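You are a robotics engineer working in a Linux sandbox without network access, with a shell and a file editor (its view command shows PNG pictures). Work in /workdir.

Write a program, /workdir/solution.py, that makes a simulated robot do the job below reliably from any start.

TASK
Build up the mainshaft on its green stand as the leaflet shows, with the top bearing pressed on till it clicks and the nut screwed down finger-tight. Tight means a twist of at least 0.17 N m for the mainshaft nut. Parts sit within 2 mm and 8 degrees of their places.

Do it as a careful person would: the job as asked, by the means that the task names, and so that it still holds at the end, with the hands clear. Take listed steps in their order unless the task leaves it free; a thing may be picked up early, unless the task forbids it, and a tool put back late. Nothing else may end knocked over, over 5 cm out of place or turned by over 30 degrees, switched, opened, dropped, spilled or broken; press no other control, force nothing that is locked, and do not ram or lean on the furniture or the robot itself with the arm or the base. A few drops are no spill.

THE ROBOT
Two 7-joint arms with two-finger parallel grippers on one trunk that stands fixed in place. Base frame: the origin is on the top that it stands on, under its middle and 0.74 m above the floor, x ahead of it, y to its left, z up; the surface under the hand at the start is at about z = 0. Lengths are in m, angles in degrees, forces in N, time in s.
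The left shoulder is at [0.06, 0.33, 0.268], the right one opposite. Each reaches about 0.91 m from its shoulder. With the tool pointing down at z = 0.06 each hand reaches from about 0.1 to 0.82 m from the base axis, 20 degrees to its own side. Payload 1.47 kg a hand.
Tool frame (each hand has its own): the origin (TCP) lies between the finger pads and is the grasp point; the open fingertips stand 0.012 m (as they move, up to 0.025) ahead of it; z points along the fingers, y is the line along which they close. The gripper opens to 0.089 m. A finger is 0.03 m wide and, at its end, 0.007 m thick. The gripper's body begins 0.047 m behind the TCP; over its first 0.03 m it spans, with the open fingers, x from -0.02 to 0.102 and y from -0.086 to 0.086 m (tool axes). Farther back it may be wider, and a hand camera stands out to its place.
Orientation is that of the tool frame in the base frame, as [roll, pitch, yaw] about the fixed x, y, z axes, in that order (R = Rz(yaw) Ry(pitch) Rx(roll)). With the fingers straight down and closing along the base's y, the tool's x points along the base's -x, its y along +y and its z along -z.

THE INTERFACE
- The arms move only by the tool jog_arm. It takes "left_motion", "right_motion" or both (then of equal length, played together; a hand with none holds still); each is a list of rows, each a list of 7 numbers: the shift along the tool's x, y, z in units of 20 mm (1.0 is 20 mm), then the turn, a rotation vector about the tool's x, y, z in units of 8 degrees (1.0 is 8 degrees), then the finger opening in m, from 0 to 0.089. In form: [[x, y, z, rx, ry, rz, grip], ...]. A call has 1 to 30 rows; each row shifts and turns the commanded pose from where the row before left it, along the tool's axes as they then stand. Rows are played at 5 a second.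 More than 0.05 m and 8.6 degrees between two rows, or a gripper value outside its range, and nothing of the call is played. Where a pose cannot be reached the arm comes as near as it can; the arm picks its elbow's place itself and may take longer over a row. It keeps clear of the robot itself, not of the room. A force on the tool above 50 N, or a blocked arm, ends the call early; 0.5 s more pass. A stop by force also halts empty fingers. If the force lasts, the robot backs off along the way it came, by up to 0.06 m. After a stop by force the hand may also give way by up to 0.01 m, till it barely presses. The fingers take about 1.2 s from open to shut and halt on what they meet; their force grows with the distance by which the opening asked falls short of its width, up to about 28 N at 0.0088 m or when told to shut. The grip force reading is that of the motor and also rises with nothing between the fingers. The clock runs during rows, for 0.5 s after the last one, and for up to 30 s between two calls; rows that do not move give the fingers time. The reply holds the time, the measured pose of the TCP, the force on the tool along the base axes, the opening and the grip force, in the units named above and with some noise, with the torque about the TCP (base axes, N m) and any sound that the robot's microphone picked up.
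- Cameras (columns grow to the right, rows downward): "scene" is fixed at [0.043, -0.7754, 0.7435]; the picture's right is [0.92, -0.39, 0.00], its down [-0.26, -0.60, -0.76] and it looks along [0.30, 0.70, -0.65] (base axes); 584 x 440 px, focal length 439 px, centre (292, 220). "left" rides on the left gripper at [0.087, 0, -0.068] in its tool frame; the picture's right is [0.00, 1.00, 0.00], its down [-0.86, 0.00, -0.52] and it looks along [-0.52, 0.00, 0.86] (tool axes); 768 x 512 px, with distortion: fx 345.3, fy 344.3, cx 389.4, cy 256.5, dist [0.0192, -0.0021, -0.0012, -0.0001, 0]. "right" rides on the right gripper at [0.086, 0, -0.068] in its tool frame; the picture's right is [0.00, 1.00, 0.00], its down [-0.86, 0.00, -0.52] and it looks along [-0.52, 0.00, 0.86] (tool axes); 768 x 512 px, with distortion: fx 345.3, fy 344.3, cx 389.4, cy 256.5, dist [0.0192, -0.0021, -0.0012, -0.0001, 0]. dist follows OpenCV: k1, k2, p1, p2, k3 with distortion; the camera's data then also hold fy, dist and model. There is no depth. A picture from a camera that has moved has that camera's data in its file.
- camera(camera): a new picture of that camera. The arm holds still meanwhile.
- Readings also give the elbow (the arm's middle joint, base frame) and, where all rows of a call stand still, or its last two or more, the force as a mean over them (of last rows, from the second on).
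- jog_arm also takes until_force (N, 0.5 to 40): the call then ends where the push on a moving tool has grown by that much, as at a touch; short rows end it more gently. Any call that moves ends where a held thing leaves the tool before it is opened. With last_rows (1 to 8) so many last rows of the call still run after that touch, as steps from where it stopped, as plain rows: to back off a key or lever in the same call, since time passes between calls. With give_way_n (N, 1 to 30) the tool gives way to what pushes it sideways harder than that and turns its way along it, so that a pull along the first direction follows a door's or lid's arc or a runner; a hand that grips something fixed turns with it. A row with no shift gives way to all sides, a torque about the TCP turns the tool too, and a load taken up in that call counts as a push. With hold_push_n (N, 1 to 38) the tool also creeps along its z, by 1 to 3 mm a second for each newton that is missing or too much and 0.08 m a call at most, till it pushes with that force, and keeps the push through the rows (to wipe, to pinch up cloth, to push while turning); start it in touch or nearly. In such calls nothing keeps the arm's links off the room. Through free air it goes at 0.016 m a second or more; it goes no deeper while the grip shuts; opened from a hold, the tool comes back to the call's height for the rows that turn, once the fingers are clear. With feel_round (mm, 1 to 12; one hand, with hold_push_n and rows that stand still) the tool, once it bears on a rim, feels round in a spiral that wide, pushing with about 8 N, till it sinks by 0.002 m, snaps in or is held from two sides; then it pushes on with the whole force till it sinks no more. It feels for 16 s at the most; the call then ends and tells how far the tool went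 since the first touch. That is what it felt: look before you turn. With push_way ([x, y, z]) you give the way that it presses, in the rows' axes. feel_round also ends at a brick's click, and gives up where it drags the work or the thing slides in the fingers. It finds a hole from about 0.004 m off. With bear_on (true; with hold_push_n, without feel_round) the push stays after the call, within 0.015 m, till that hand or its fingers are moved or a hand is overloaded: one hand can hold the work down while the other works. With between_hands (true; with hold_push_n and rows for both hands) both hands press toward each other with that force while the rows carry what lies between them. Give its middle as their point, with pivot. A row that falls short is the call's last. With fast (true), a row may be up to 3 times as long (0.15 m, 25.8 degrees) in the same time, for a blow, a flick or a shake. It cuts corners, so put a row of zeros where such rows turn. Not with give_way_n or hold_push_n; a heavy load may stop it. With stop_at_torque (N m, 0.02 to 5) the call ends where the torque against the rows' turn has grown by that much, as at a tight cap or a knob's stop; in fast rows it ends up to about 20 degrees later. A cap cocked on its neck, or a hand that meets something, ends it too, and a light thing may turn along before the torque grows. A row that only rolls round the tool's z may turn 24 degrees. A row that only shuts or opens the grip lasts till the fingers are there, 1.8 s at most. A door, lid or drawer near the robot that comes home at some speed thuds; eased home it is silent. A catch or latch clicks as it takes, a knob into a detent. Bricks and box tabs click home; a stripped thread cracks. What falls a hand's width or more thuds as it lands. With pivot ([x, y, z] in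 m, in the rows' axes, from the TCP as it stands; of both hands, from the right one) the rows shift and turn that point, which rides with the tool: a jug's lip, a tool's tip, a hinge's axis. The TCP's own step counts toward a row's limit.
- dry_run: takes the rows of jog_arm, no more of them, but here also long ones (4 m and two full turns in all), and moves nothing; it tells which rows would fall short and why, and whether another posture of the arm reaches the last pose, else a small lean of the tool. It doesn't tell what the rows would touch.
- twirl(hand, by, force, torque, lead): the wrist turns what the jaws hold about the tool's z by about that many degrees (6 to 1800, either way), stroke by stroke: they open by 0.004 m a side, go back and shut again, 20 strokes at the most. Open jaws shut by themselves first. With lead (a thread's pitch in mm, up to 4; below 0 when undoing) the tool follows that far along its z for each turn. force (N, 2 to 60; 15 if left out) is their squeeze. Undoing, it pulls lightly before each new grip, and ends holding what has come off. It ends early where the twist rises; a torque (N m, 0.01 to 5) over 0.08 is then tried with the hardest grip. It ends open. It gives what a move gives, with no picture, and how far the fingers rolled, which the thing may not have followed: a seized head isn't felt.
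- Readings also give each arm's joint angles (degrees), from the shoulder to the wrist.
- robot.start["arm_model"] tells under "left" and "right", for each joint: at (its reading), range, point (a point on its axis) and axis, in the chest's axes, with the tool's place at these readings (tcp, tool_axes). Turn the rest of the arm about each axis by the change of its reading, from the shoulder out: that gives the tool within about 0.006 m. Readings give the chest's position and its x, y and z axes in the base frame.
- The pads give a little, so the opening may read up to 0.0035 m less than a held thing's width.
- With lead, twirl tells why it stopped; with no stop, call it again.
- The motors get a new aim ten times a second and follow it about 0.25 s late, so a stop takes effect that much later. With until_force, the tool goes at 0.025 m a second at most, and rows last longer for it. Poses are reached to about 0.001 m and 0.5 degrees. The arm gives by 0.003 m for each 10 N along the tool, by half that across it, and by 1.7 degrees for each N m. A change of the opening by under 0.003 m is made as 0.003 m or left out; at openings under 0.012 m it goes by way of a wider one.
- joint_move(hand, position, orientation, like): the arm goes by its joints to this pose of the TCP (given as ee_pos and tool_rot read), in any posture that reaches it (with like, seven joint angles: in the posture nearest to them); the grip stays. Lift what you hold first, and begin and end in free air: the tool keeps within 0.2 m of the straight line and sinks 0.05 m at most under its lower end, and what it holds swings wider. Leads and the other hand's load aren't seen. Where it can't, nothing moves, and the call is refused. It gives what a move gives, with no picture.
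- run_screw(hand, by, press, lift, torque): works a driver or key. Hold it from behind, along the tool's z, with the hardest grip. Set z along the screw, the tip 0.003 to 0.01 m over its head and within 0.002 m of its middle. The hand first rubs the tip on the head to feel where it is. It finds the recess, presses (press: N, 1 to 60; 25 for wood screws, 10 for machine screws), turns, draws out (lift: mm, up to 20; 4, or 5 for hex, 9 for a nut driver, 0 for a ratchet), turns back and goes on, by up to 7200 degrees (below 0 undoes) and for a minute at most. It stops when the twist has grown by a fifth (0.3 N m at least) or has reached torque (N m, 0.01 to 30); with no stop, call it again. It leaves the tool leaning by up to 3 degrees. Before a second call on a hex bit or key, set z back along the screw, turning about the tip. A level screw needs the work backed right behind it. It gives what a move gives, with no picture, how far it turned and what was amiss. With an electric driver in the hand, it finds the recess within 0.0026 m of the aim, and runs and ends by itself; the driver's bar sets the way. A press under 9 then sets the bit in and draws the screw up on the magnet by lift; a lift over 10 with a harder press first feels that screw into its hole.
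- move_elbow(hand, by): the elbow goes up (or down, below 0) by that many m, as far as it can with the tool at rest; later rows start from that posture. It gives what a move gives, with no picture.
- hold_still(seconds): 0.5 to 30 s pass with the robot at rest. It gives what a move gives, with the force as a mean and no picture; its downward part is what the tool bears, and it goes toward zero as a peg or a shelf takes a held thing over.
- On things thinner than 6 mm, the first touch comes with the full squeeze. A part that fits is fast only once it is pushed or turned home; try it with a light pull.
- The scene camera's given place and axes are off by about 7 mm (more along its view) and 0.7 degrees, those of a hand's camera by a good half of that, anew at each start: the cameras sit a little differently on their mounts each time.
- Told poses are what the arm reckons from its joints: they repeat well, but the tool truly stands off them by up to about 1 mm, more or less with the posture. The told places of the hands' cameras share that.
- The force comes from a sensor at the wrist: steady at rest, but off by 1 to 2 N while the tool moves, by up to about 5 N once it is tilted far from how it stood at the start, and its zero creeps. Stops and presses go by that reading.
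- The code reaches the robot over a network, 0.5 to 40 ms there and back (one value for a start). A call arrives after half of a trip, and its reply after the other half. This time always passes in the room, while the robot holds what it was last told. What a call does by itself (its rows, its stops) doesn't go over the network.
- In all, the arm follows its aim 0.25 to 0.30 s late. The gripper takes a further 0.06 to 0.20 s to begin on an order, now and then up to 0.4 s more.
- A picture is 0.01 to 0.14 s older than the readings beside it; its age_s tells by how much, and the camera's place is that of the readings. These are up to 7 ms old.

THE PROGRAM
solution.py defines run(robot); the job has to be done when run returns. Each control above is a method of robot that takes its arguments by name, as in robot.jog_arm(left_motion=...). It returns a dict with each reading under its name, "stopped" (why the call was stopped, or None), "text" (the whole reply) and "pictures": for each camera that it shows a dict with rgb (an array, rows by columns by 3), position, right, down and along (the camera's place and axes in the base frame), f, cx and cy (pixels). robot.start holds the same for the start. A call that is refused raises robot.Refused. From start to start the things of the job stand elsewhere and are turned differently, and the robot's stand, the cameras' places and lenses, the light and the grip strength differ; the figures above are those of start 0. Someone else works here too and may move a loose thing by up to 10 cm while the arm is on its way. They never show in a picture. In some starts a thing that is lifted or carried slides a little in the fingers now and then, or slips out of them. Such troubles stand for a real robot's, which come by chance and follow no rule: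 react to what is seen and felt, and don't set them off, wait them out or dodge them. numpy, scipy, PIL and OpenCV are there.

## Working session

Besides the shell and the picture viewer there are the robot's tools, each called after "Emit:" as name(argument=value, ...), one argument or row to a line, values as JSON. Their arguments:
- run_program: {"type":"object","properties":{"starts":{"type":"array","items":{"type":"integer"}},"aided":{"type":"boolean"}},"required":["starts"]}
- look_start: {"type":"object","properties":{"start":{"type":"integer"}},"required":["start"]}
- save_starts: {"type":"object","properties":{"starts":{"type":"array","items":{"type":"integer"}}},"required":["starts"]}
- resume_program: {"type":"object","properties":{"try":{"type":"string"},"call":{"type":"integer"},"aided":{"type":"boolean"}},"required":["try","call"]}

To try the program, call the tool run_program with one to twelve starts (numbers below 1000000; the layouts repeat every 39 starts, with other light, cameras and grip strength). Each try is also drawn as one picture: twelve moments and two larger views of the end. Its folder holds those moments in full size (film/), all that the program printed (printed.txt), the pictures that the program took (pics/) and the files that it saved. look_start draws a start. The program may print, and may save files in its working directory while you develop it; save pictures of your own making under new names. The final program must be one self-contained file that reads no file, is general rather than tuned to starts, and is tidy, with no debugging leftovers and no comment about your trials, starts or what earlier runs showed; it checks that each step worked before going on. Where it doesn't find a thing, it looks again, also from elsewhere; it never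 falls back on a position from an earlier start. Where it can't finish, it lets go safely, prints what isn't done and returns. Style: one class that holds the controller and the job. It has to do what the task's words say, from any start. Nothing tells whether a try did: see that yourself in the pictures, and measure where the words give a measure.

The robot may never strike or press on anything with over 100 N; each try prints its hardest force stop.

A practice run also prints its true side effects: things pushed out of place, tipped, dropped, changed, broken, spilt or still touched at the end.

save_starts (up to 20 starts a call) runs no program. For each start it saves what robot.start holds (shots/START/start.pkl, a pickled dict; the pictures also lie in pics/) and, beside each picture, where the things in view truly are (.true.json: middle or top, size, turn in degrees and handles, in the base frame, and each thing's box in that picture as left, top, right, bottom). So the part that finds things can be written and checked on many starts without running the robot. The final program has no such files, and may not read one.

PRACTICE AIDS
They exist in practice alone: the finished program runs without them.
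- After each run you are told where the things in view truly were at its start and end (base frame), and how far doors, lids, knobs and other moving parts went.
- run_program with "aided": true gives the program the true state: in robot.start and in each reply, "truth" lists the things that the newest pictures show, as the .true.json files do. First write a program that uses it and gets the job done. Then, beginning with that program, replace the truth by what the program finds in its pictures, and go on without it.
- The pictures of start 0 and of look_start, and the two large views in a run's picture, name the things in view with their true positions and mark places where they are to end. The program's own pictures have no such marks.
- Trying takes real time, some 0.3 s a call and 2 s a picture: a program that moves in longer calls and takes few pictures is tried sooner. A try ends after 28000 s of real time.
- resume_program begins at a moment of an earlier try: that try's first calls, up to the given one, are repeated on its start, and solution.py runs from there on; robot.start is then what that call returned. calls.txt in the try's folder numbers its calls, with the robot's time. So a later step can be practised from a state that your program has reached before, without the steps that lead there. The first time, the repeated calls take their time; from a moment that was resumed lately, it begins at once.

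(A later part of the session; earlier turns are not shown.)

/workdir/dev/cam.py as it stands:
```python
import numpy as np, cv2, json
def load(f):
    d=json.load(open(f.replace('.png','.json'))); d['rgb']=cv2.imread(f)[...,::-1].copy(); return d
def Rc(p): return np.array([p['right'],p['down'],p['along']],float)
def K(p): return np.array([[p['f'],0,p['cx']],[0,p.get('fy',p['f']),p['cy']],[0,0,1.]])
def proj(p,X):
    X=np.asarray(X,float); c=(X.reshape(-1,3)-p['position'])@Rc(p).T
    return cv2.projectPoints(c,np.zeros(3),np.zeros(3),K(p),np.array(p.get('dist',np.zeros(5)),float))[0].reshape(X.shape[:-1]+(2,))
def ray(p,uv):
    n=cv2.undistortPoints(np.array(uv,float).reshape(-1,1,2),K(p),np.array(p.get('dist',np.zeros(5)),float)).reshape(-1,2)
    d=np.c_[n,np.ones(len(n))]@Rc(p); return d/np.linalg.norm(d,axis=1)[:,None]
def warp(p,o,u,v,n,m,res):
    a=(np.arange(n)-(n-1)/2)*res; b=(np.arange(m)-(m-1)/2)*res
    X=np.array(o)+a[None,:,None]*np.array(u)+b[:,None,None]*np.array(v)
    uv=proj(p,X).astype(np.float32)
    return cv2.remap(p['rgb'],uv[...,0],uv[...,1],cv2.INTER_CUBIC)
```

View /workdir/m.png

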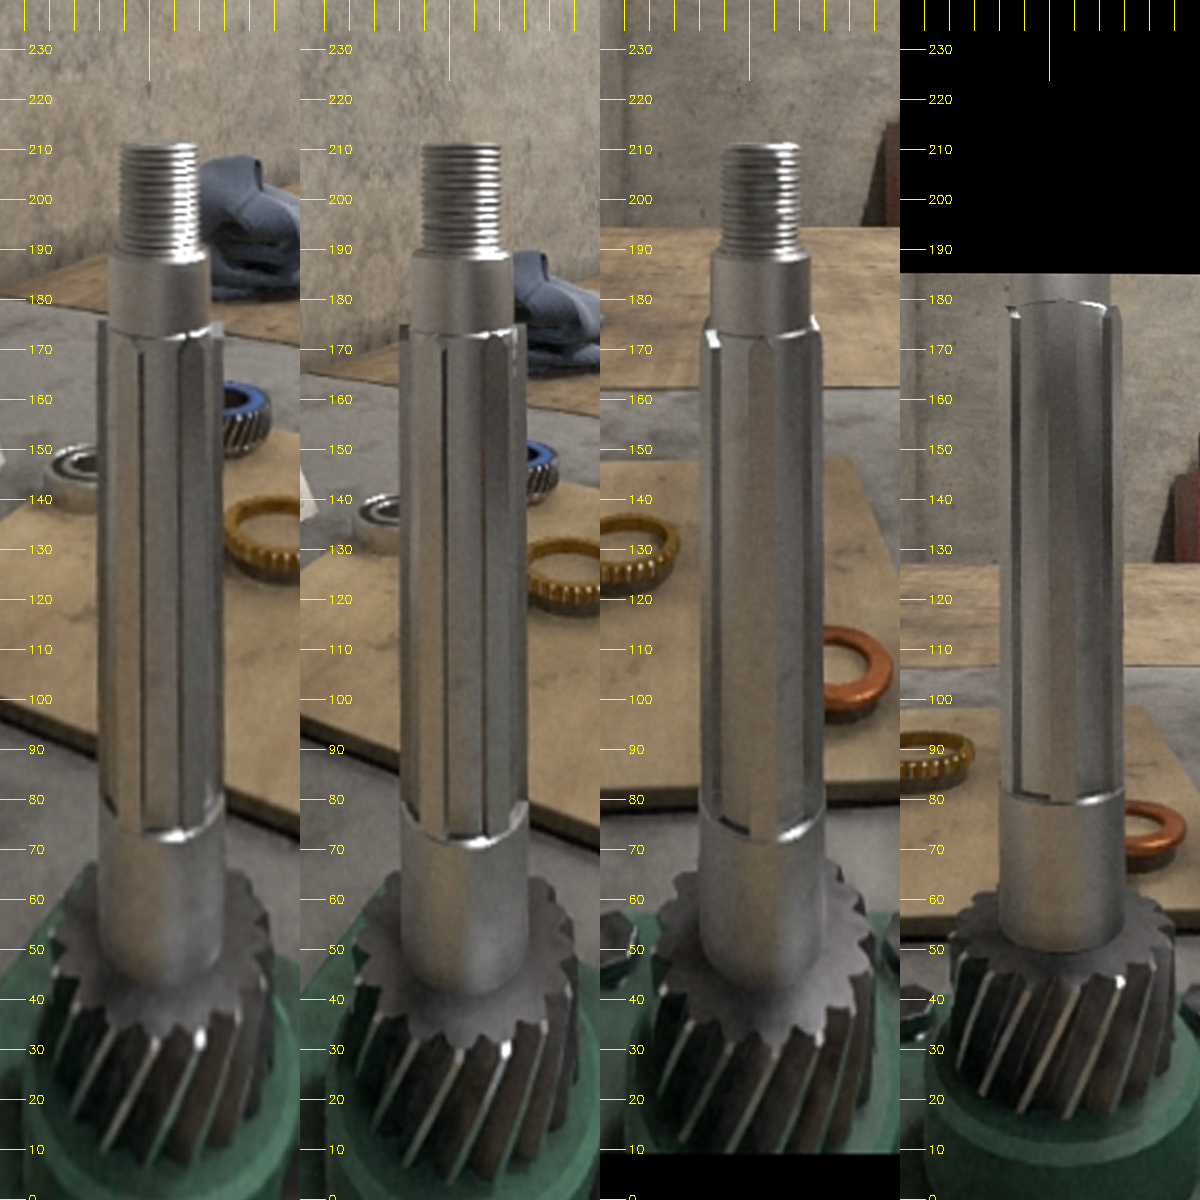

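View /workdir/m2.png

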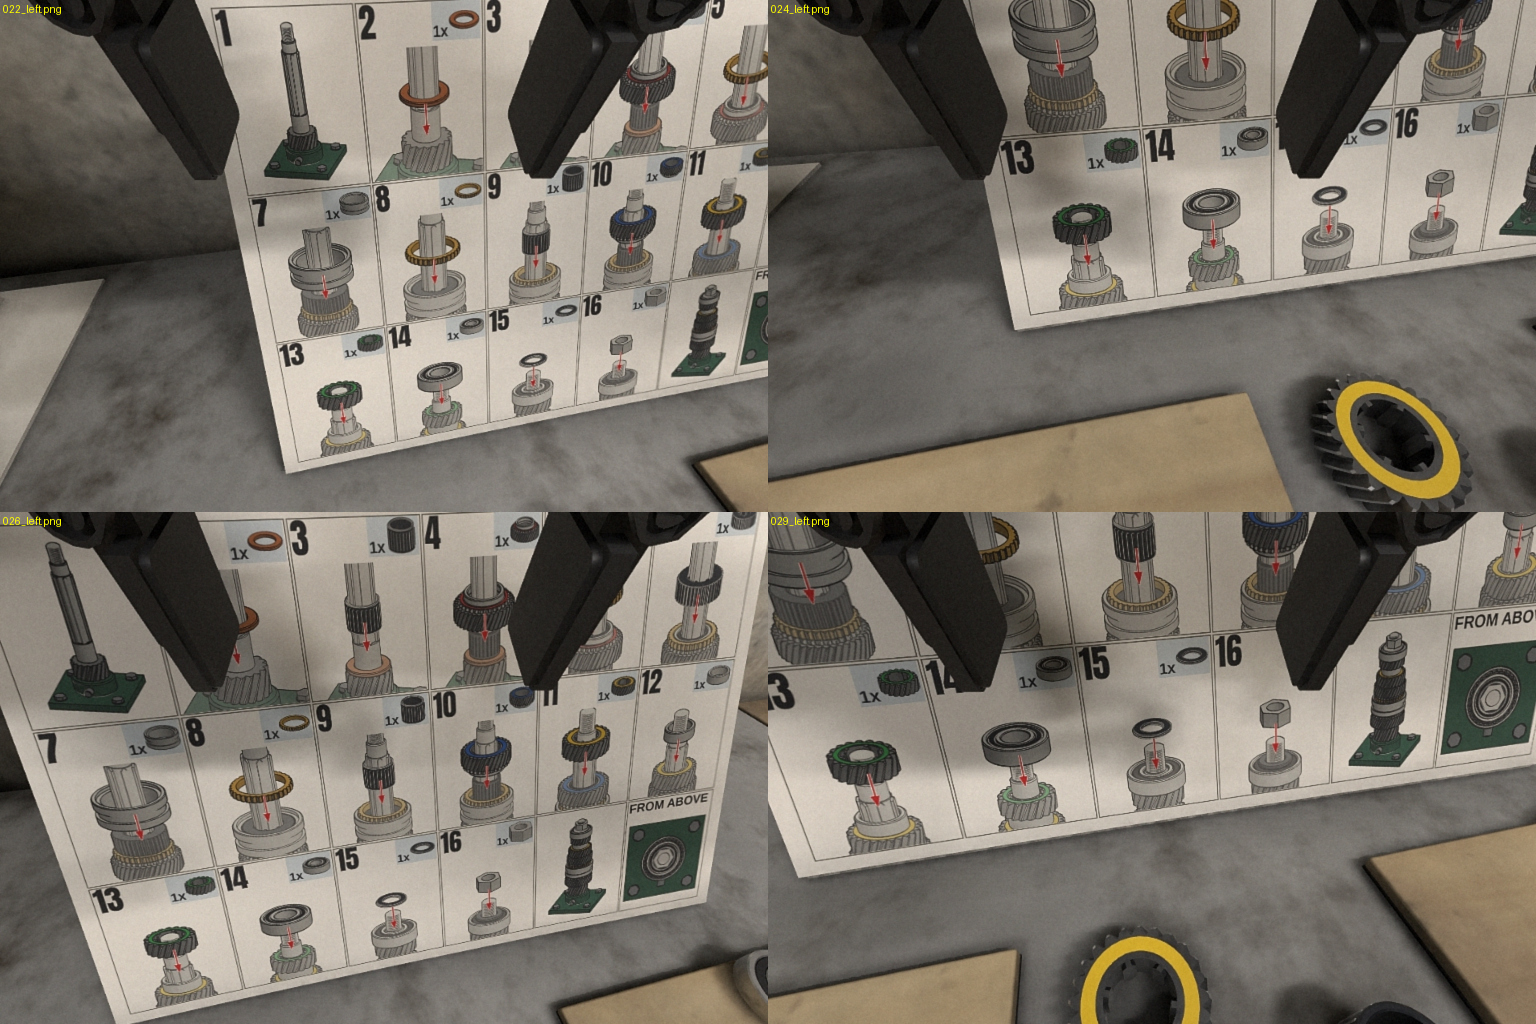

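```bash
cd /workdir; cat > dev/base.py <<'E'
import numpy as np, cv2, pickle, os, time
from scipy.spatial.transform import Rotation as Rot

def rpy(a): return Rot.from_euler('xyz', a, degrees=True).as_matrix()
def down(yaw=0.0, pitch=0.0, roll=0.0):
    return Rot.from_euler('z', yaw, degrees=True).as_matrix() @ Rot.from_euler('y', -pitch, degrees=True).as_matrix() @ Rot.from_euler('x', roll, degrees=True).as_matrix() @ np.diag([-1.,1,-1])
def rodr(a,t):
    K=np.array([[0,-a[2],a[1]],[a[2],0,-a[0]],[-a[1],a[0],0]])
    return np.eye(3)+np.sin(t)*K+(1-np.cos(t))*K@K
class Kin:
    def __init__(s,start,h):
        m=start['arm_model'][h]; s.at=np.array(m['at']); s.lim=np.array(m['range']); c=np.array([0,0,0.268])
        s.pt=np.array(m['point'])+c; s.ax=np.array(m['axis']); s.ax/=np.linalg.norm(s.ax,axis=1)[:,None]
        s.tcp=np.array(m['tcp'])+c; s.R=Rot.from_matrix(np.array(m['tool_axes']).T).as_matrix()
    def fk(s,q):
        R=np.eye(3);t=np.zeros(3);P=[];A=[]
        for i in range(7):
            P.append(R@s.pt[i]+t);A.append(R@s.ax[i])
            Ri=rodr(s.ax[i],np.radians(q[i]-s.at[i]))
            t=t+R@(s.pt[i]-Ri@s.pt[i]);R=R@Ri
        return R@s.tcp+t,R@s.R,np.array(P),np.array(A)
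    def ik(s,p,R,q0,fix=2,it=60):
        q=np.array(q0,float); free=[i for i in range(7) if i!=fix]
        for _ in range(it):
            x,X,P,A=s.fk(q)
            e=np.r_[p-x,0.3*Rot.from_matrix(R@X.T).as_rotvec()]
            if np.linalg.norm(e)<1e-5: break
            J=np.r_[np.cross(A,x-P).T,0.3*A.T][:,free]
            d=np.degrees(J.T@np.linalg.solve(J@J.T+1e-4*np.eye(6),e))
            q[free]+=d*min(1,25/np.abs(d).max())
        else: return None
        q[[0,4,6]]=(q[[0,4,6]]+180)%360-180
        if (q<s.lim[:,0]+2).any() or (q>s.lim[:,1]-2).any(): return None
        return q
class B:
    def __init__(s, robot):
        s.r = robot; s.last = robot.start; s.n=0
        s.grip = {h:min(0.089,s.last[h+'_gripper_width']) for h in ('left','right')}
        s.log=[]
        st=robot.start if 'arm_model' in robot.start else pickle.load(open('/workdir/shots/0/start.pkl','rb'))
        s.kin={h:Kin(st,h) for h in ('left','right')}
        s.cmd={h:s.pose(h) for h in ('left','right')}
    def pose(s,h): return np.array(s.last[h+'_ee_pos']), rpy(s.last[h+'_tool_rot'])
    def rows(s,h,p,R,grip=None,step=0.045,ang=8.0,frm=None):
        p0,R0 = frm if frm is not None else s.pose(h)
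        if grip is None: grip=s.grip[h]
        rv=Rot.from_matrix(R0.T@R).as_rotvec()
        n=int(max(1,np.ceil(np.linalg.norm(p-p0)/step),np.ceil(np.degrees(np.linalg.norm(rv))/ang)))
        out=[];Rc=R0
        for i in range(n):
            out.append(list(Rc.T@(p-p0)/n/0.02)+list(np.degrees(rv)/n/8)+[grip])
            Rc=Rc@Rot.from_rotvec(rv/n).as_matrix()
        return [[float(x) for x in r] for r in out]
    def jog(s,h,rows,**k):
        s.last=s.r.jog_arm(**{h+'_motion':rows},**k); s.grip[h]=rows[-1][6]
        return s.last
    def rep(s,tag,h,p=None,R=None):
        q,Q=s.pose(h)
        if p is None: p,R=q,Q
        print(tag,h,q.round(4),'err',((q-p)*1000).round(1),np.degrees(Rot.from_matrix(Q@R.T).as_rotvec()).round(1),'t',s.last['time'],'stop',s.last['stopped'],'F',s.last[h+'_force'],s.last[h+'_torque'],'w',s.last[h+'_gripper_width'],s.last[h+'_grasp_force'],np.round(s.last[h+'_joint angles']).astype(int), s.extra())
    def extra(s):
        return [l for l in s.last['text'].split('\n') if not any(l.startswith(k) for k in ('time','left_','right_','chest','left joints','right joints','stopped'))]
    def go(s,h,p,R,grip=None,step=0.045,**k):
        p=np.array(p,float)
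        rows=s.rows(h,p,R,grip,step)
        for i in range(0,len(rows),30):
            s.jog(h,rows[i:i+30],**k)
        s.rep('go',h,p,R)
        return s.last
    def natural(s,h,p,R):
        k=s.kin[h]; sg=1 if h=='right' else -1
        d=np.array(p)-k.pt[0]; az=sg*np.degrees(np.arctan2(d[1],d[0]))
        for j7 in (-120,0,120):
            q=k.ik(np.array(p),R,[az,0,0,100,0,80,j7])
            if q is not None: return q
    def jm(s,h,p,R,q=None):
        if q is None: q=s.natural(h,p,R)
        if q is None: print('no ik',h,p); return False
        try:
            s.last=s.r.joint_move(hand=h,position=[float(x) for x in p],orientation=[float(x) for x in Rot.from_matrix(R).as_euler('xyz',degrees=True)],like=[float(x) for x in q])
        except s.r.Refused as e:
            print('refused',h,p,q.round(),e); return False
        s.rep('jm '+str(q.round().astype(int)),h,np.array(p),R); return True
    def cam(s,c,tag=None):
        r=s.r.camera(camera=c); r['state']={k:v for k,v in s.last.items() if k not in('pictures','truth')}; r['tag']=tag; s.log.append(r); return r
    def save(s,name='log.pkl'):
        pickle.dump(s.log,open(name,'wb'))
E
cat > dev/e3.py <<'E'
def run(robot):
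    b=B(robot)
    T=[t for t in robot.start['truth'] if t['size'][0]<0.07 and 'pump' not in t['name'] and 'flange' not in t['name']]
    park={'left':[0.25,0.55,0.35],'right':[0.25,-0.55,0.35]}
    for h in park: b.jm(h,park[h],down(0))
    h='right'
    b.jm(h,[0.35,-0.2,0.3],down(0))
    p,R=b.pose(h)
    for i in range(3):
        b.jog(h,[[0,0,0,0,0,0,0.089]]); b.rep('zero',h,p,R)
    for i in range(4):
        b.jog(h,[[0.015,0,0,0,0,0,0.089]]); b.rep('0.3mm',h,p,R)
    for i in range(4):
        b.jog(h,[[-0.015,0,0,0,0,0,0.089]]); b.rep('-0.3mm',h,p,R)
    for i in range(2):
        b.jog(h,[[0,0,2,0,0,0,0.089]]*2); b.rep('down',h,p+[0,0,-0.08],R)
        b.jog(h,[[0,0,0,0,0,0,0.089]]); b.rep('zero',h,p+[0,0,-0.08],R)
        b.jog(h,[[0,0,-2,0,0,0,0.089]]*2); b.rep('up',h,p,R)
        b.jog(h,[[0,0,0,0,0,0,0.089]]); b.rep('zero',h,p,R)
    b.jm(h,park[h],down(0))
    for h in ('right','left'):
        for t in T:
            c=np.array(t['centre'])
            if (c[1]<0)!=(h=='right'): continue
            d=c-b.kin[h].pt[0]; az=np.degrees(np.arctan2(d[1],d[0]))
            yaw=az+(40 if h=='right' else -40)
            if np.hypot(d[0],d[1])<0.3: yaw=az+(100 if h=='right' else -100)
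            R=down(yaw)
            if not b.jm(h,[c[0],c[1],0.28],R): continue
            if np.hypot(c[0]-0.285,c[1])<0.13: continue
            b.go(h,c+[0,0,0.05],R); b.cam(h,t['name'])
            b.go(h,c+[0,0,0.08]-R[:,0]*0.07,R); b.cam(h,t['name'])
            b.go(h,[c[0],c[1],0.28],R)
        b.jm(h,park[h],down(0))
    b.save()
E
cat dev/base.py dev/e3.py > solution.py
```

```text
(no output)
```

Emit:
run_program(
  starts=[23],
  aided=true,
)

```text
start 23: the program ran to its end; ended at 142 s after 105 calls; force stops 0; side effects: none; picture: runs/006_start23/film.png
truly, at the start (base frame, m): copper thrust ring middle [0.256, -0.164, 0.019], turned -89.0 degrees; needle bearing middle [0.36, 0.12, 0.022], turned 148.0 degrees; red-ringed gear middle [0.416, -0.018, 0.013], turned -113.0 degrees; brass synchro ring middle [0.24, 0.07, 0.02], turned -57.0 degrees; synchro hub middle [0.115, 0.038, 0.009], turned -3.0 degrees; grooved shift sleeve middle [0.044, 0.16, 0.012], turned 107.0 degrees; brass synchro ring middle [0.342, -0.247, 0.02], turned -23.0 degrees; needle bearing middle [0.143, -0.158, 0.013], turned -33.0 degrees; blue-ringed gear middle [0.234, -0.468, 0.013], turned 33.0 degrees; yellow-ringed gear middle [0.258, 0.161, 0.018], turned 150.0 degrees; distance sleeve middle [0.427, 0.24, 0.015], turned 33.0 degrees; green-ringed gear middle [0.053, -0.125, 0.008], turned 20.0 degrees; black lock washer middle [0.325, 0.24, 0.019], turned 53.0 degrees; mainshaft bearing middle [0.377, -0.439, 0.007], turned 17.0 degrees; mainshaft nut middle [0.306, 0.074, 0.016], turned -32.0 degrees; mainshaft leaflet middle [0.599, -0.112, 0.133], turned -87.0 degrees
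truly, at the end (base frame, m): copper thrust ring middle [0.256, -0.164, 0.019], turned -89.0 degrees; needle bearing middle [0.36, 0.12, 0.022], turned 148.0 degrees; red-ringed gear middle [0.416, -0.018, 0.013], turned -113.0 degrees; brass synchro ring middle [0.24, 0.07, 0.02], turned -57.0 degrees; synchro hub middle [0.115, 0.038, 0.009], turned -3.0 degrees; grooved shift sleeve middle [0.044, 0.16, 0.012], turned 107.0 degrees; brass synchro ring middle [0.342, -0.247, 0.02], turned -23.0 degrees; needle bearing middle [0.143, -0.158, 0.013], turned -33.0 degrees; blue-ringed gear middle [0.234, -0.468, 0.013], turned 33.0 degrees; yellow-ringed gear middle [0.258, 0.161, 0.018], turned 150.0 degrees; distance sleeve middle [0.427, 0.24, 0.015], turned 33.0 degrees; green-ringed gear middle [0.053, -0.125, 0.008], turned 20.0 degrees; black lock washer middle [0.325, 0.24, 0.019], turned 53.0 degrees; mainshaft bearing middle [0.377, -0.439, 0.007], turned 17.0 degrees; mainshaft nut middle [0.306, 0.074, 0.016], turned -32.0 degrees; flange nut middle [0.29, 0.474, 0.082], turned -90.0 degrees
577 0.1604 0.2802] err [-0.3 -0.6  0.2] [ 0.3 -0.  -0.1] t 120.4 stop None F [-0.1, 0.0, 0.1] [-0.01, -0.03, 0.01] w 0.0888 0.0 [ 38 -44   2 145   1  79  79] []
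go left [0.2577 0.1608 0.068 ] err [-0.3 -0.2  0. ] [-0.1  0.2 -0.1] t 122.1 stop None F [0.1, 0.1, 0.1] [-0.02, 0.0, 0.0] w 0.0888 0.1 [ 38 -24   3 170   2  34  78] []
go left [0.2042 0.1166 0.0979] err [ 0.2  0.1 -0.1] [-0.1 -0.3 -0. ] t 123.2 stop None F [0.3, 0.1, -0.1] [-0.01, 0.04, 0.0] w 0.0888 0.1 [ 47 -32  11 169   8  42  90] []
go left [0.2587 0.1615 0.2802] err [0.7 0.5 0.2] [-0.4  0.3  0.4] t 124.8 stop None F [-0.2, -0.3, -0.6] [0.03, -0.04, 0.01] w 0.0888 0.0 [ 39 -44   1 145   1  79  79] []
jm [ 14 -19   0 128   0  72 140] left [0.4278 0.2406 0.28  ] err [0.8 0.6 0. ] [-0.2  0.2  0.1] t 126.8 stop None F [-0.1, 0.0, 0.1] [-0.01, -0.03, 0.0] w 0.0888 0.1 [ 14 -19   0 128   0  72 140] []
go left [0.4273 0.2403 0.0647] err [ 0.3  0.3 -0.3] [ 0.1 -0.  -0. ] t 128.3 stop None F [-0.3, 0.3, -0.3] [-0.07, -0.07, 0.01] w 0.0888 0.1 [ 12   0   1 148   0  32 140] []
go left [0.4679 0.1832 0.0951] err [-0.5 -0.3  0.1] [ 0.2 -0.1 -0. ] t 129.4 stop None F [0.0, -0.4, 0.2] [0.04, -0.02, 0.0] w 0.0888 0.1 [ 16   5   4 135  -1  40 147] []
go left [0.4261 0.2404 0.2802] err [-0.9  0.4  0.2] [-0.2 -0.1 -0.2] t 131.2 stop None F [0.0, -0.2, -0.4] [0.02, -0.01, 0.0] w 0.0888 0.0 [ 15 -20  -1 128   0  71 140] []
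jm [ 19 -40   0 143   0  77  80] left [0.3254 0.2401 0.28  ] err [0.4 0.1 0. ] [-0.  -0.1 -0.1] t 133.1 stop None F [0.3, 0.2, -0.1] [-0.04, 0.04, 0.0] w 0.0888 0.0 [ 20 -40  -1 143  -1  77  80] []
go left [0.3235 0.2403 0.0688] err [-1.5  0.3 -0.2] [ 0.   0.1 -0. ] t 134.8 stop None F [0.2, -0.1, 0.2] [0.01, 0.01, 0.0] w 0.0888 0.1 [ 18 -20   0 167   0  33  80] []
go left [0.2917 0.1782 0.0994] err [ 0.4 -0.4  0.4] [ 0.  -0.1  0.1] t 135.9 stop None F [0.4, -0.2, -0.1] [0.0, 0.04, -0.01] w 0.0888 0.2 [ 27 -26   7 165   4  41  91] []
go left [0.3259 0.2407 0.2796] err [ 0.9  0.7 -0.4] [-0.2 -0.1  0.2] t 137.5 stop None F [0.3, 0.1, -0.1] [-0.03, 0.04, -0.01] w 0.0888 0.2 [ 22 -40  -2 143  -1  77  81] []
jm [ 46 -24   0 132   0  72 140] left [0.3056 0.0737 0.2799] err [-0.4 -0.3 -0.1] [0.1 0.  0. ] t 139.4 stop None F [0.0, 0.1, 0.0] [-0.03, -0.01, 0.0] w 0.0888 0.2 [ 44 -24   2 132   1  72 140] []
jm [-49 -36   0 129   0  87 131] left [0.2494 0.5503 0.3504] err [-0.6  0.3  0.4] [-0.1 -0.   0.1] t 142.2 stop None F [0.2, 0.0, -0.2] [-0.01, 0.02, 0.0] w 0.0888 0.0 [-49 -36   0 129   0  88 131] []
```

```bash
cd /workdir; sed -e 's/stop None.*w 0.08[0-9]* 0.[0-9]//' runs/006_start23/printed.txt | head -24 | cut -c1-140; grep -E "^(no ik|refused)" runs/006_start23/printed.txt | cut -c1-300
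cat > t.py <<'E'
import sys,pickle; sys.path.insert(0,'dev')
from cam import *
L=pickle.load(open('runs/006_start23/log.pkl','rb'))
out=[]
for r in L:
    h=list(r['pictures'])[0]; p=r['pictures'][h]
    ts=[t for t in r['truth'] if t['name']==r['tag']]
    t=min(ts,key=lambda t:np.linalg.norm(np.array(t['centre'])-r['state'][h+'_ee_pos']))
    c=np.array(t['centre']); d=c-p['position']; d/=np.linalg.norm(d); u=np.cross(d,[0,0,1]); u/=np.linalg.norm(u); v=np.cross(d,u)
    im=warp(p,c,u,v,300,300,0.00026); cv2.putText(im,r['tag'],(3,12),0,0.45,(255,255,0)); out.append(im)
while len(out)%6: out.append(out[0]*0)
cv2.imwrite('m.png',np.vstack([np.hstack(out[i:i+6]) for i in range(0,len(out),6)])[...,::-1])
E
python3 t.py
```

```text
jm [-49 -36   0 129   0  87 131] left [0.2503 0.5501 0.3498] err [ 0.3  0.1 -0.2] [-0.1 -0.2 -0.1] t 6.1  [-49 -36   0 129   0  87 131] []
jm [-49 -36   0 129   0  87 131] right [ 0.2501 -0.5498  0.3499] err [ 0.1  0.2 -0.1] [ 0.  -0.2  0.1] t 12.2  [-49 -36   0 129   0  87 131]
jm [  24  -32    0  134    0   78 -156] right [ 0.3497 -0.2     0.2998] err [-0.3  0.  -0.2] [-0.3 -0.   0. ] t 18.5  [  26  -32   -2  134  
zero right [ 0.3498 -0.2     0.2999] err [0.1 0.  0.1] [-0.  -0.  -0.1] t 19.3  [  26  -32   -2  134   -1   78 -155] []
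zero right [ 0.3498 -0.2     0.2999] err [0.1 0.  0.1] [-0.  -0.  -0.1] t 20.1  [  26  -32   -2  134   -1   78 -155] []
zero right [ 0.3498 -0.2     0.2999] err [0.1 0.  0.1] [-0.  -0.  -0.1] t 20.9  [  26  -32   -2  134   -1   78 -155] []
0.3mm right [ 0.3498 -0.2     0.2999] err [0.1 0.  0.1] [-0.  -0.  -0.1] t 21.7  [  26  -32   -2  134   -1   78 -155] []
0.3mm right [ 0.3498 -0.2     0.2999] err [0.1 0.  0.1] [-0.  -0.  -0.1] t 22.5  [  26  -32   -2  134   -1   78 -155] []
0.3mm right [ 0.3498 -0.2     0.2999] err [0.1 0.  0.1] [-0.  -0.  -0.1] t 23.3  [  26  -32   -2  134   -1   78 -155] []
0.3mm right [ 0.349  -0.1993  0.2998] err [-0.7  0.7  0. ] [-0.  -0.  -0.1] t 24.1  [  26  -32   -2  134   -1   78 -154] []
-0.3mm right [ 0.3491 -0.1994  0.2999] err [-0.6  0.6  0.1] [-0.  -0.  -0.1] t 24.8  [  26  -32   -2  134   -1   78 -154] []
-0.3mm right [ 0.3499 -0.2001  0.2999] err [ 0.2 -0.1  0.1] [-0.  -0.  -0.1] t 25.6  [  26  -32   -2  134   -1   78 -155] []
-0.3mm right [ 0.3499 -0.2     0.2999] err [0.2 0.  0.1] [-0.  -0.  -0.1] t 26.4  [  26  -32   -2  134   -1   78 -155] []
-0.3mm right [ 0.3499 -0.2     0.2999] err [0.2 0.  0.1] [-0.  -0.  -0.1] t 27.2  [  26  -32   -2  134   -1   78 -155] []
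down right [ 0.35   -0.2002  0.22  ] err [ 0.3 -0.2  0.2] [ 0.3 -0.  -0.1] t 28.2  [  27  -30   -2  146   -1   64 -155] []
zero right [ 0.3499 -0.2004  0.22  ] err [ 0.2 -0.4  0.2] [ 0.3 -0.1 -0.1] t 29.0  [  27  -30   -2  146   -1   64 -155] []
up right [ 0.3499 -0.2001  0.2997] err [ 0.2 -0.1 -0.1] [ 0.4 -0.1 -0.1] t 30.0  [  26  -32   -1  134   -1   77 -155] []
zero right [ 0.3501 -0.2     0.2999] err [0.4 0.  0.1] [ 0.3 -0.1 -0.1] t 30.8  [  26  -32   -1  134   -1   78 -155] []
down right [ 0.3497 -0.1998  0.2201] err [0.  0.2 0.3] [ 0.3 -0.  -0.1] t 31.8  [  26  -30   -2  146   -1   64 -155] []
zero right [ 0.3495 -0.1999  0.22  ] err [-0.2  0.1  0.2] [ 0.3 -0.1 -0.1] t 32.6  [  26  -30   -2  146   -1   64 -155] []
up right [ 0.3501 -0.2001  0.2994] err [ 0.4 -0.1 -0.4] [ 0.4 -0.2 -0.1] t 33.5  [  27  -32   -2  134   -1   77 -155] []
zero right [ 0.3497 -0.2001  0.3002] err [ 0.  -0.1  0.4] [ 0.3 -0.1 -0.1] t 34.3  [  27  -32   -2  134   -1   78 -155] []
jm [-49 -36   0 129   0  87 131] right [ 0.25   -0.5502  0.35  ] err [ 0.  -0.2  0. ] [ 0.1 -0.3 -0.1] t 40.7  [-50 -36   1 129   1  87 130]
jm [ 40 -45   0 145   0  80  80] right [ 0.2557 -0.1639  0.2797] err [-0.3  0.1 -0.3] [-0.1  0.1  0. ] t 43.2  [ 38 -45   2 145   1  80  79]
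```

View /workdir/m.png

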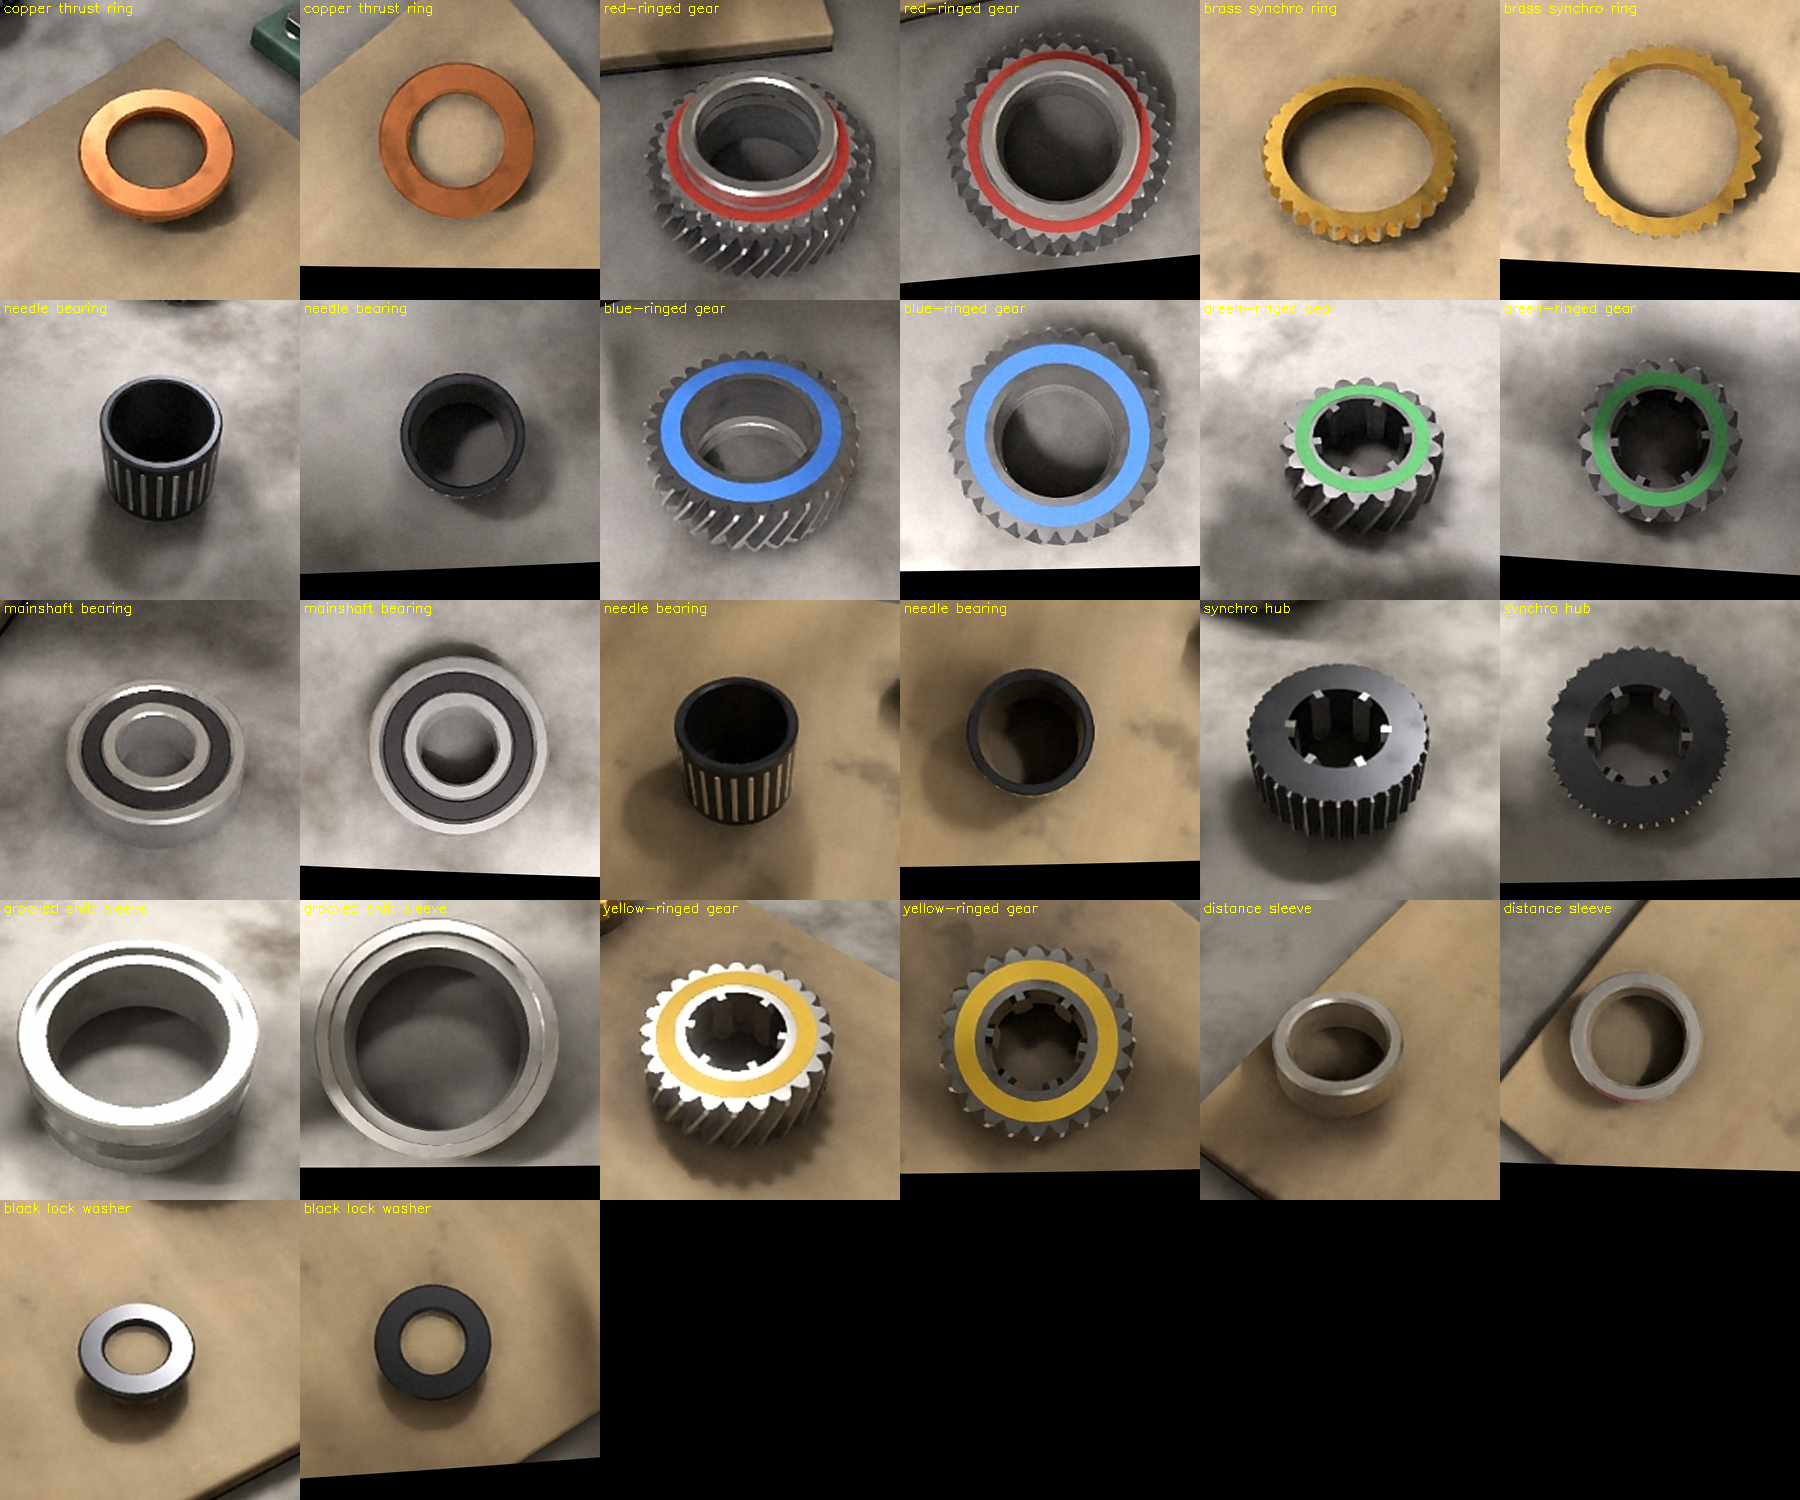

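```bash
cd /workdir; python3 - <<'E'
import re
s=open('dev/base.py').read()
s=s.replace("p0,R0 = frm if frm is not None else s.pose(h)","p0,R0 = frm if frm is not None else s.cmd[h]")
s=s.replace("""        s.rep('go',h,p,R)
""","""        s.cmd[h]=(p,R) if not s.last['stopped'] else s.pose(h)
        if s.verbose or s.last['stopped'] or s.extra(): s.rep('go',h,p,R)
""")
s=s.replace("""        s.rep('jm '+str(q.round().astype(int)),h,np.array(p),R); return True""","""        s.cmd[h]=(np.array(p,float),R)
        if s.verbose: s.rep('jm '+str(q.round().astype(int)),h,np.array(p),R)
        return True""")
s=s.replace("s.n=0","s.n=0; s.verbose=False")
open('dev/base.py','w').write(s)
E
cat > dev/e4.py <<'E'
def ext(w): return 0.012+0.055*np.sqrt(1-((w-0.018)/0.11)**2)-0.042
# name, dia, height, tip above foot
SEQ=[('copper thrust ring',.042,.004,-.002),('needle bearing',.031,.026,.014),('red-ringed gear',.057,.026,.004),('brass synchro ring',.05,.006,-.001),('synchro hub',.045,.018,.007),('grooved shift sleeve',.06,.024,.012),
('brass synchro ring',.05,.006,-.001),('needle bearing',.031,.026,.014),('blue-ringed gear',.052,.025,.014),('yellow-ringed gear',.047,.017,.006),('distance sleeve',.034,.012,.003),('green-ringed gear',.04,.015,.004)]
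def run(robot):
    b=B(robot)
    T=[t for t in robot.start['truth']]
    S=np.array([0.285,-0.05])
    park={'left':[0.3,0.45,0.35],'right':[0.3,-0.45,0.35]}
    for h in park: b.jm(h,park[h],down(0))
    for name,D,H,tip in SEQ:
        t=next(t for t in T if t['name']==name); T.remove(t)
        c=np.array(t['centre']); h='right' if c[1]<-0.03 else 'left'; sg=1 if h=='right' else -1
        d=c-b.kin[h].pt[0]; az=np.degrees(np.arctan2(d[1],d[0]))
        R=down(az+sg*60)
        if name=='red-ringed gear': R=down(180)
        print('=====',name,h)
        if not b.jm(h,[c[0],c[1],0.28],R): return
        z=t['foot_top_z'][0]+tip+ext(D)
        b.go(h,[c[0],c[1],z+0.04],R,grip=min(0.089,D+0.02))
        b.go(h,[c[0],c[1],z],R,step=0.02)
        b.go(h,[c[0],c[1],z],R,grip=D-0.012); b.rep('grasp',h)
        b.go(h,[c[0],c[1],0.28],R)
        d=S-b.kin[h].pt[0][:2]; az=np.degrees(np.arctan2(d[1],d[0]))
        R=down(az+sg*60)
        b.jm(h,[S[0],S[1],0.29],R)
        off=tip+ext(D)
        b.go(h,[S[0],S[1],0.211+off+0.015],R); b.cam(h,name)
        b.go(h,[S[0],S[1],0.211-0.043],R,until_force=6,step=0.01); b.rep('down',h)
        b.cam(h,name)
        for k in range(3):
            p,_=b.pose(h)
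            if p[2]<0.171 or name not in('synchro hub','yellow-ringed gear','green-ringed gear'): break
            b.go(h,[S[0],S[1],p[2]+0.003],R)
            R=down(az+sg*60+20*(k+1))
            b.go(h,[S[0],S[1],p[2]+0.003],R)
            b.go(h,[S[0],S[1],0.211-0.043],R,until_force=6,step=0.01); b.rep('down',h)
        p,_=b.cmd[h]
        b.go(h,p,R,grip=D+0.008); b.rep('released',h)
        b.go(h,[S[0],S[1],0.27],R)
        r=b.cam(h,name)
        print([(t['name'],t['centre'],t['tilt'],t['yaw'],t['foot_top_z']) for t in r['truth'] if np.hypot(*(t['centre'][:2]-S))<0.03 and t['name']==name])
        b.jm(h,park[h],down(0))
    b.save()
E
cat dev/base.py dev/e4.py > solution.py
```

```text
(no output)
```

Emit:
run_program(
  starts=[23],
  aided=true,
)

```text
start 23: the program ran to its end; ended at 278 s after 197 calls; force stops 0; side effects: none; picture: runs/007_start23/film.png
truly, at the start (base frame, m): copper thrust ring middle [0.256, -0.164, 0.019], turned -89.0 degrees; needle bearing middle [0.36, 0.12, 0.022], turned 148.0 degrees; red-ringed gear middle [0.416, -0.018, 0.013], turned -113.0 degrees; brass synchro ring middle [0.24, 0.07, 0.02], turned -57.0 degrees; synchro hub middle [0.115, 0.038, 0.009], turned -3.0 degrees; grooved shift sleeve middle [0.044, 0.16, 0.012], turned 107.0 degrees; brass synchro ring middle [0.342, -0.247, 0.02], turned -23.0 degrees; needle bearing middle [0.143, -0.158, 0.013], turned -33.0 degrees; blue-ringed gear middle [0.234, -0.468, 0.013], turned 33.0 degrees; yellow-ringed gear middle [0.258, 0.161, 0.018], turned 150.0 degrees; distance sleeve middle [0.427, 0.24, 0.015], turned 33.0 degrees; green-ringed gear middle [0.053, -0.125, 0.008], turned 20.0 degrees; black lock washer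 middle [0.325, 0.24, 0.019], turned 53.0 degrees; mainshaft bearing middle [0.377, -0.439, 0.007], turned 17.0 degrees; mainshaft nut middle [0.306, 0.074, 0.016], turned -32.0 degrees; mainshaft leaflet middle [0.599, -0.112, 0.133], turned -87.0 degrees
truly, at the end (base frame, m): copper thrust ring middle [0.28, -0.05, 0.056], turned -79.0 degrees; needle bearing middle [0.28, -0.05, 0.071], turned 114.0 degrees; red-ringed gear middle [0.377, -0.02, 0.013], turned -115.0 degrees; brass synchro ring middle [0.277, -0.053, 0.06], turned -65.0 degrees; synchro hub middle [0.28, -0.05, 0.093], turned 89.0 degrees; grooved shift sleeve middle [0.042, 0.163, 0.012], turned 106.0 degrees; brass synchro ring middle [0.28, -0.05, 0.105], turned 12.0 degrees; blue-ringed gear middle [0.28, -0.05, 0.115], turned 138.0 degrees; yellow-ringed gear middle [0.28, -0.05, 0.136], turned -149.0 degrees; distance sleeve middle [0.28, -0.05, 0.151], turned -27.0 degrees; green-ringed gear middle [0.28, -0.05, 0.164], turned 31.0 degrees; black lock washer middle [0.325, 0.24, 0.019], turned 53.0 degrees; mainshaft bearing middle [0.377, -0.439, 0.007], turned 17.0 degrees; mainshaft nut middle [0.306, 0.074, 0.016], turned -32.0 degrees; pump cover middle [0.29, 0.53, 0.069], turned -90.0 degrees; brass wear plate middle [0.29, 0.53, 0.055], turned -90.0 degrees
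, 'stops so far: 2']
down right [ 0.2867 -0.0502  0.2345] err [0. 0. 0.] [0. 0. 0.] t 269.5 stop stopped in row 2 (right hand): the force on the tool changed by as much as was asked; the commanded pose now lies on the row's line, as far along as the tool got F [0.0, -0.3, -0.3] [0.04, 0.02, 0.0] w 0.0388 27.5 [ 54 -22  -3 137  -1  64  81] ['hardest press of base, trunk or arm so far: 55 N', 'stops so far: 2']
go right [ 0.2838 -0.05    0.2377] err [-1.2  0.   0.2] [ 0.3 -0.1  0.1] t 270.3 stop None F [-0.2, -0.4, -0.6] [0.06, -0.02, 0.0] w 0.0388 27.7 [ 55 -22  -3 137  -1  65  81] ['hardest press of base, trunk or arm so far: 55 N', 'stops so far: 2']
go right [ 0.2837 -0.0502  0.2375] err [-1.3 -0.2  0. ] [-0.2 -0.2 -0. ] t 271.5 stop None F [-0.2, 0.1, -0.5] [0.0, -0.03, 0.01] w 0.0388 27.6 [ 57 -22  -5 137  -2  65  62] ['hardest press of base, trunk or arm so far: 55 N', 'stops so far: 2']
go right [ 0.2824 -0.0497  0.2214] err [-2.6  0.3 53.4] [-0.2 -0.1 -0. ] t 273.1 stop stopped in row 3 (right hand): the force on the tool changed by as much as was asked; the commanded pose now lies on the row's line, as far along as the tool got F [-3.6, -0.2, 0.0] [0.04, 0.0, -0.01] w 0.0388 27.5 [ 57 -21  -5 139  -2  62  62] ['hardest press of base, trunk or arm so far: 55 N', 'stops so far: 2']
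down right [ 0.2824 -0.0497  0.2214] err [0. 0. 0.] [0. 0. 0.] t 273.1 stop stopped in row 3 (right hand): the force on the tool changed by as much as was asked; the commanded pose now lies on the row's line, as far along as the tool got F [-3.6, -0.2, 0.0] [0.04, 0.0, -0.01] w 0.0388 27.5 [ 57 -21  -5 139  -2  62  62] ['hardest press of base, trunk or arm so far: 55 N', 'stops so far: 2']
go right [ 0.2838 -0.05    0.2216] err [ 1.4 -0.3  0.2] [ 0.2 -0.2 -0. ] t 274.4 stop None F [-0.3, -0.5, 0.3] [0.07, -0.05, 0.0] w 0.0484 0.1 [ 57 -21  -5 139  -2  62  62] ['hardest press of base, trunk or arm so far: 55 N', 'stops so far: 2']
released right [ 0.2838 -0.05    0.2216] err [0. 0. 0.] [0. 0. 0.] t 274.4 stop None F [-0.3, -0.5, 0.3] [0.07, -0.05, 0.0] w 0.0484 0.1 [ 57 -21  -5 139  -2  62  62] ['hardest press of base, trunk or arm so far: 55 N', 'stops so far: 2']
go right [ 0.2859 -0.0508  0.2703] err [ 0.9 -0.8  0.3] [ 0.3 -0.3  0.1] t 275.4 stop None F [-0.1, -0.2, 0.4] [0.03, 0.0, 0.0] w 0.0484 0.0 [ 56 -23  -4 133  -2  70  62] ['hardest press of base, trunk or arm so far: 55 N', 'stops so far: 2']
[('green-ringed gear', [0.28, -0.05, 0.164], 0, 31.0, [0.157, 0.172])]
```

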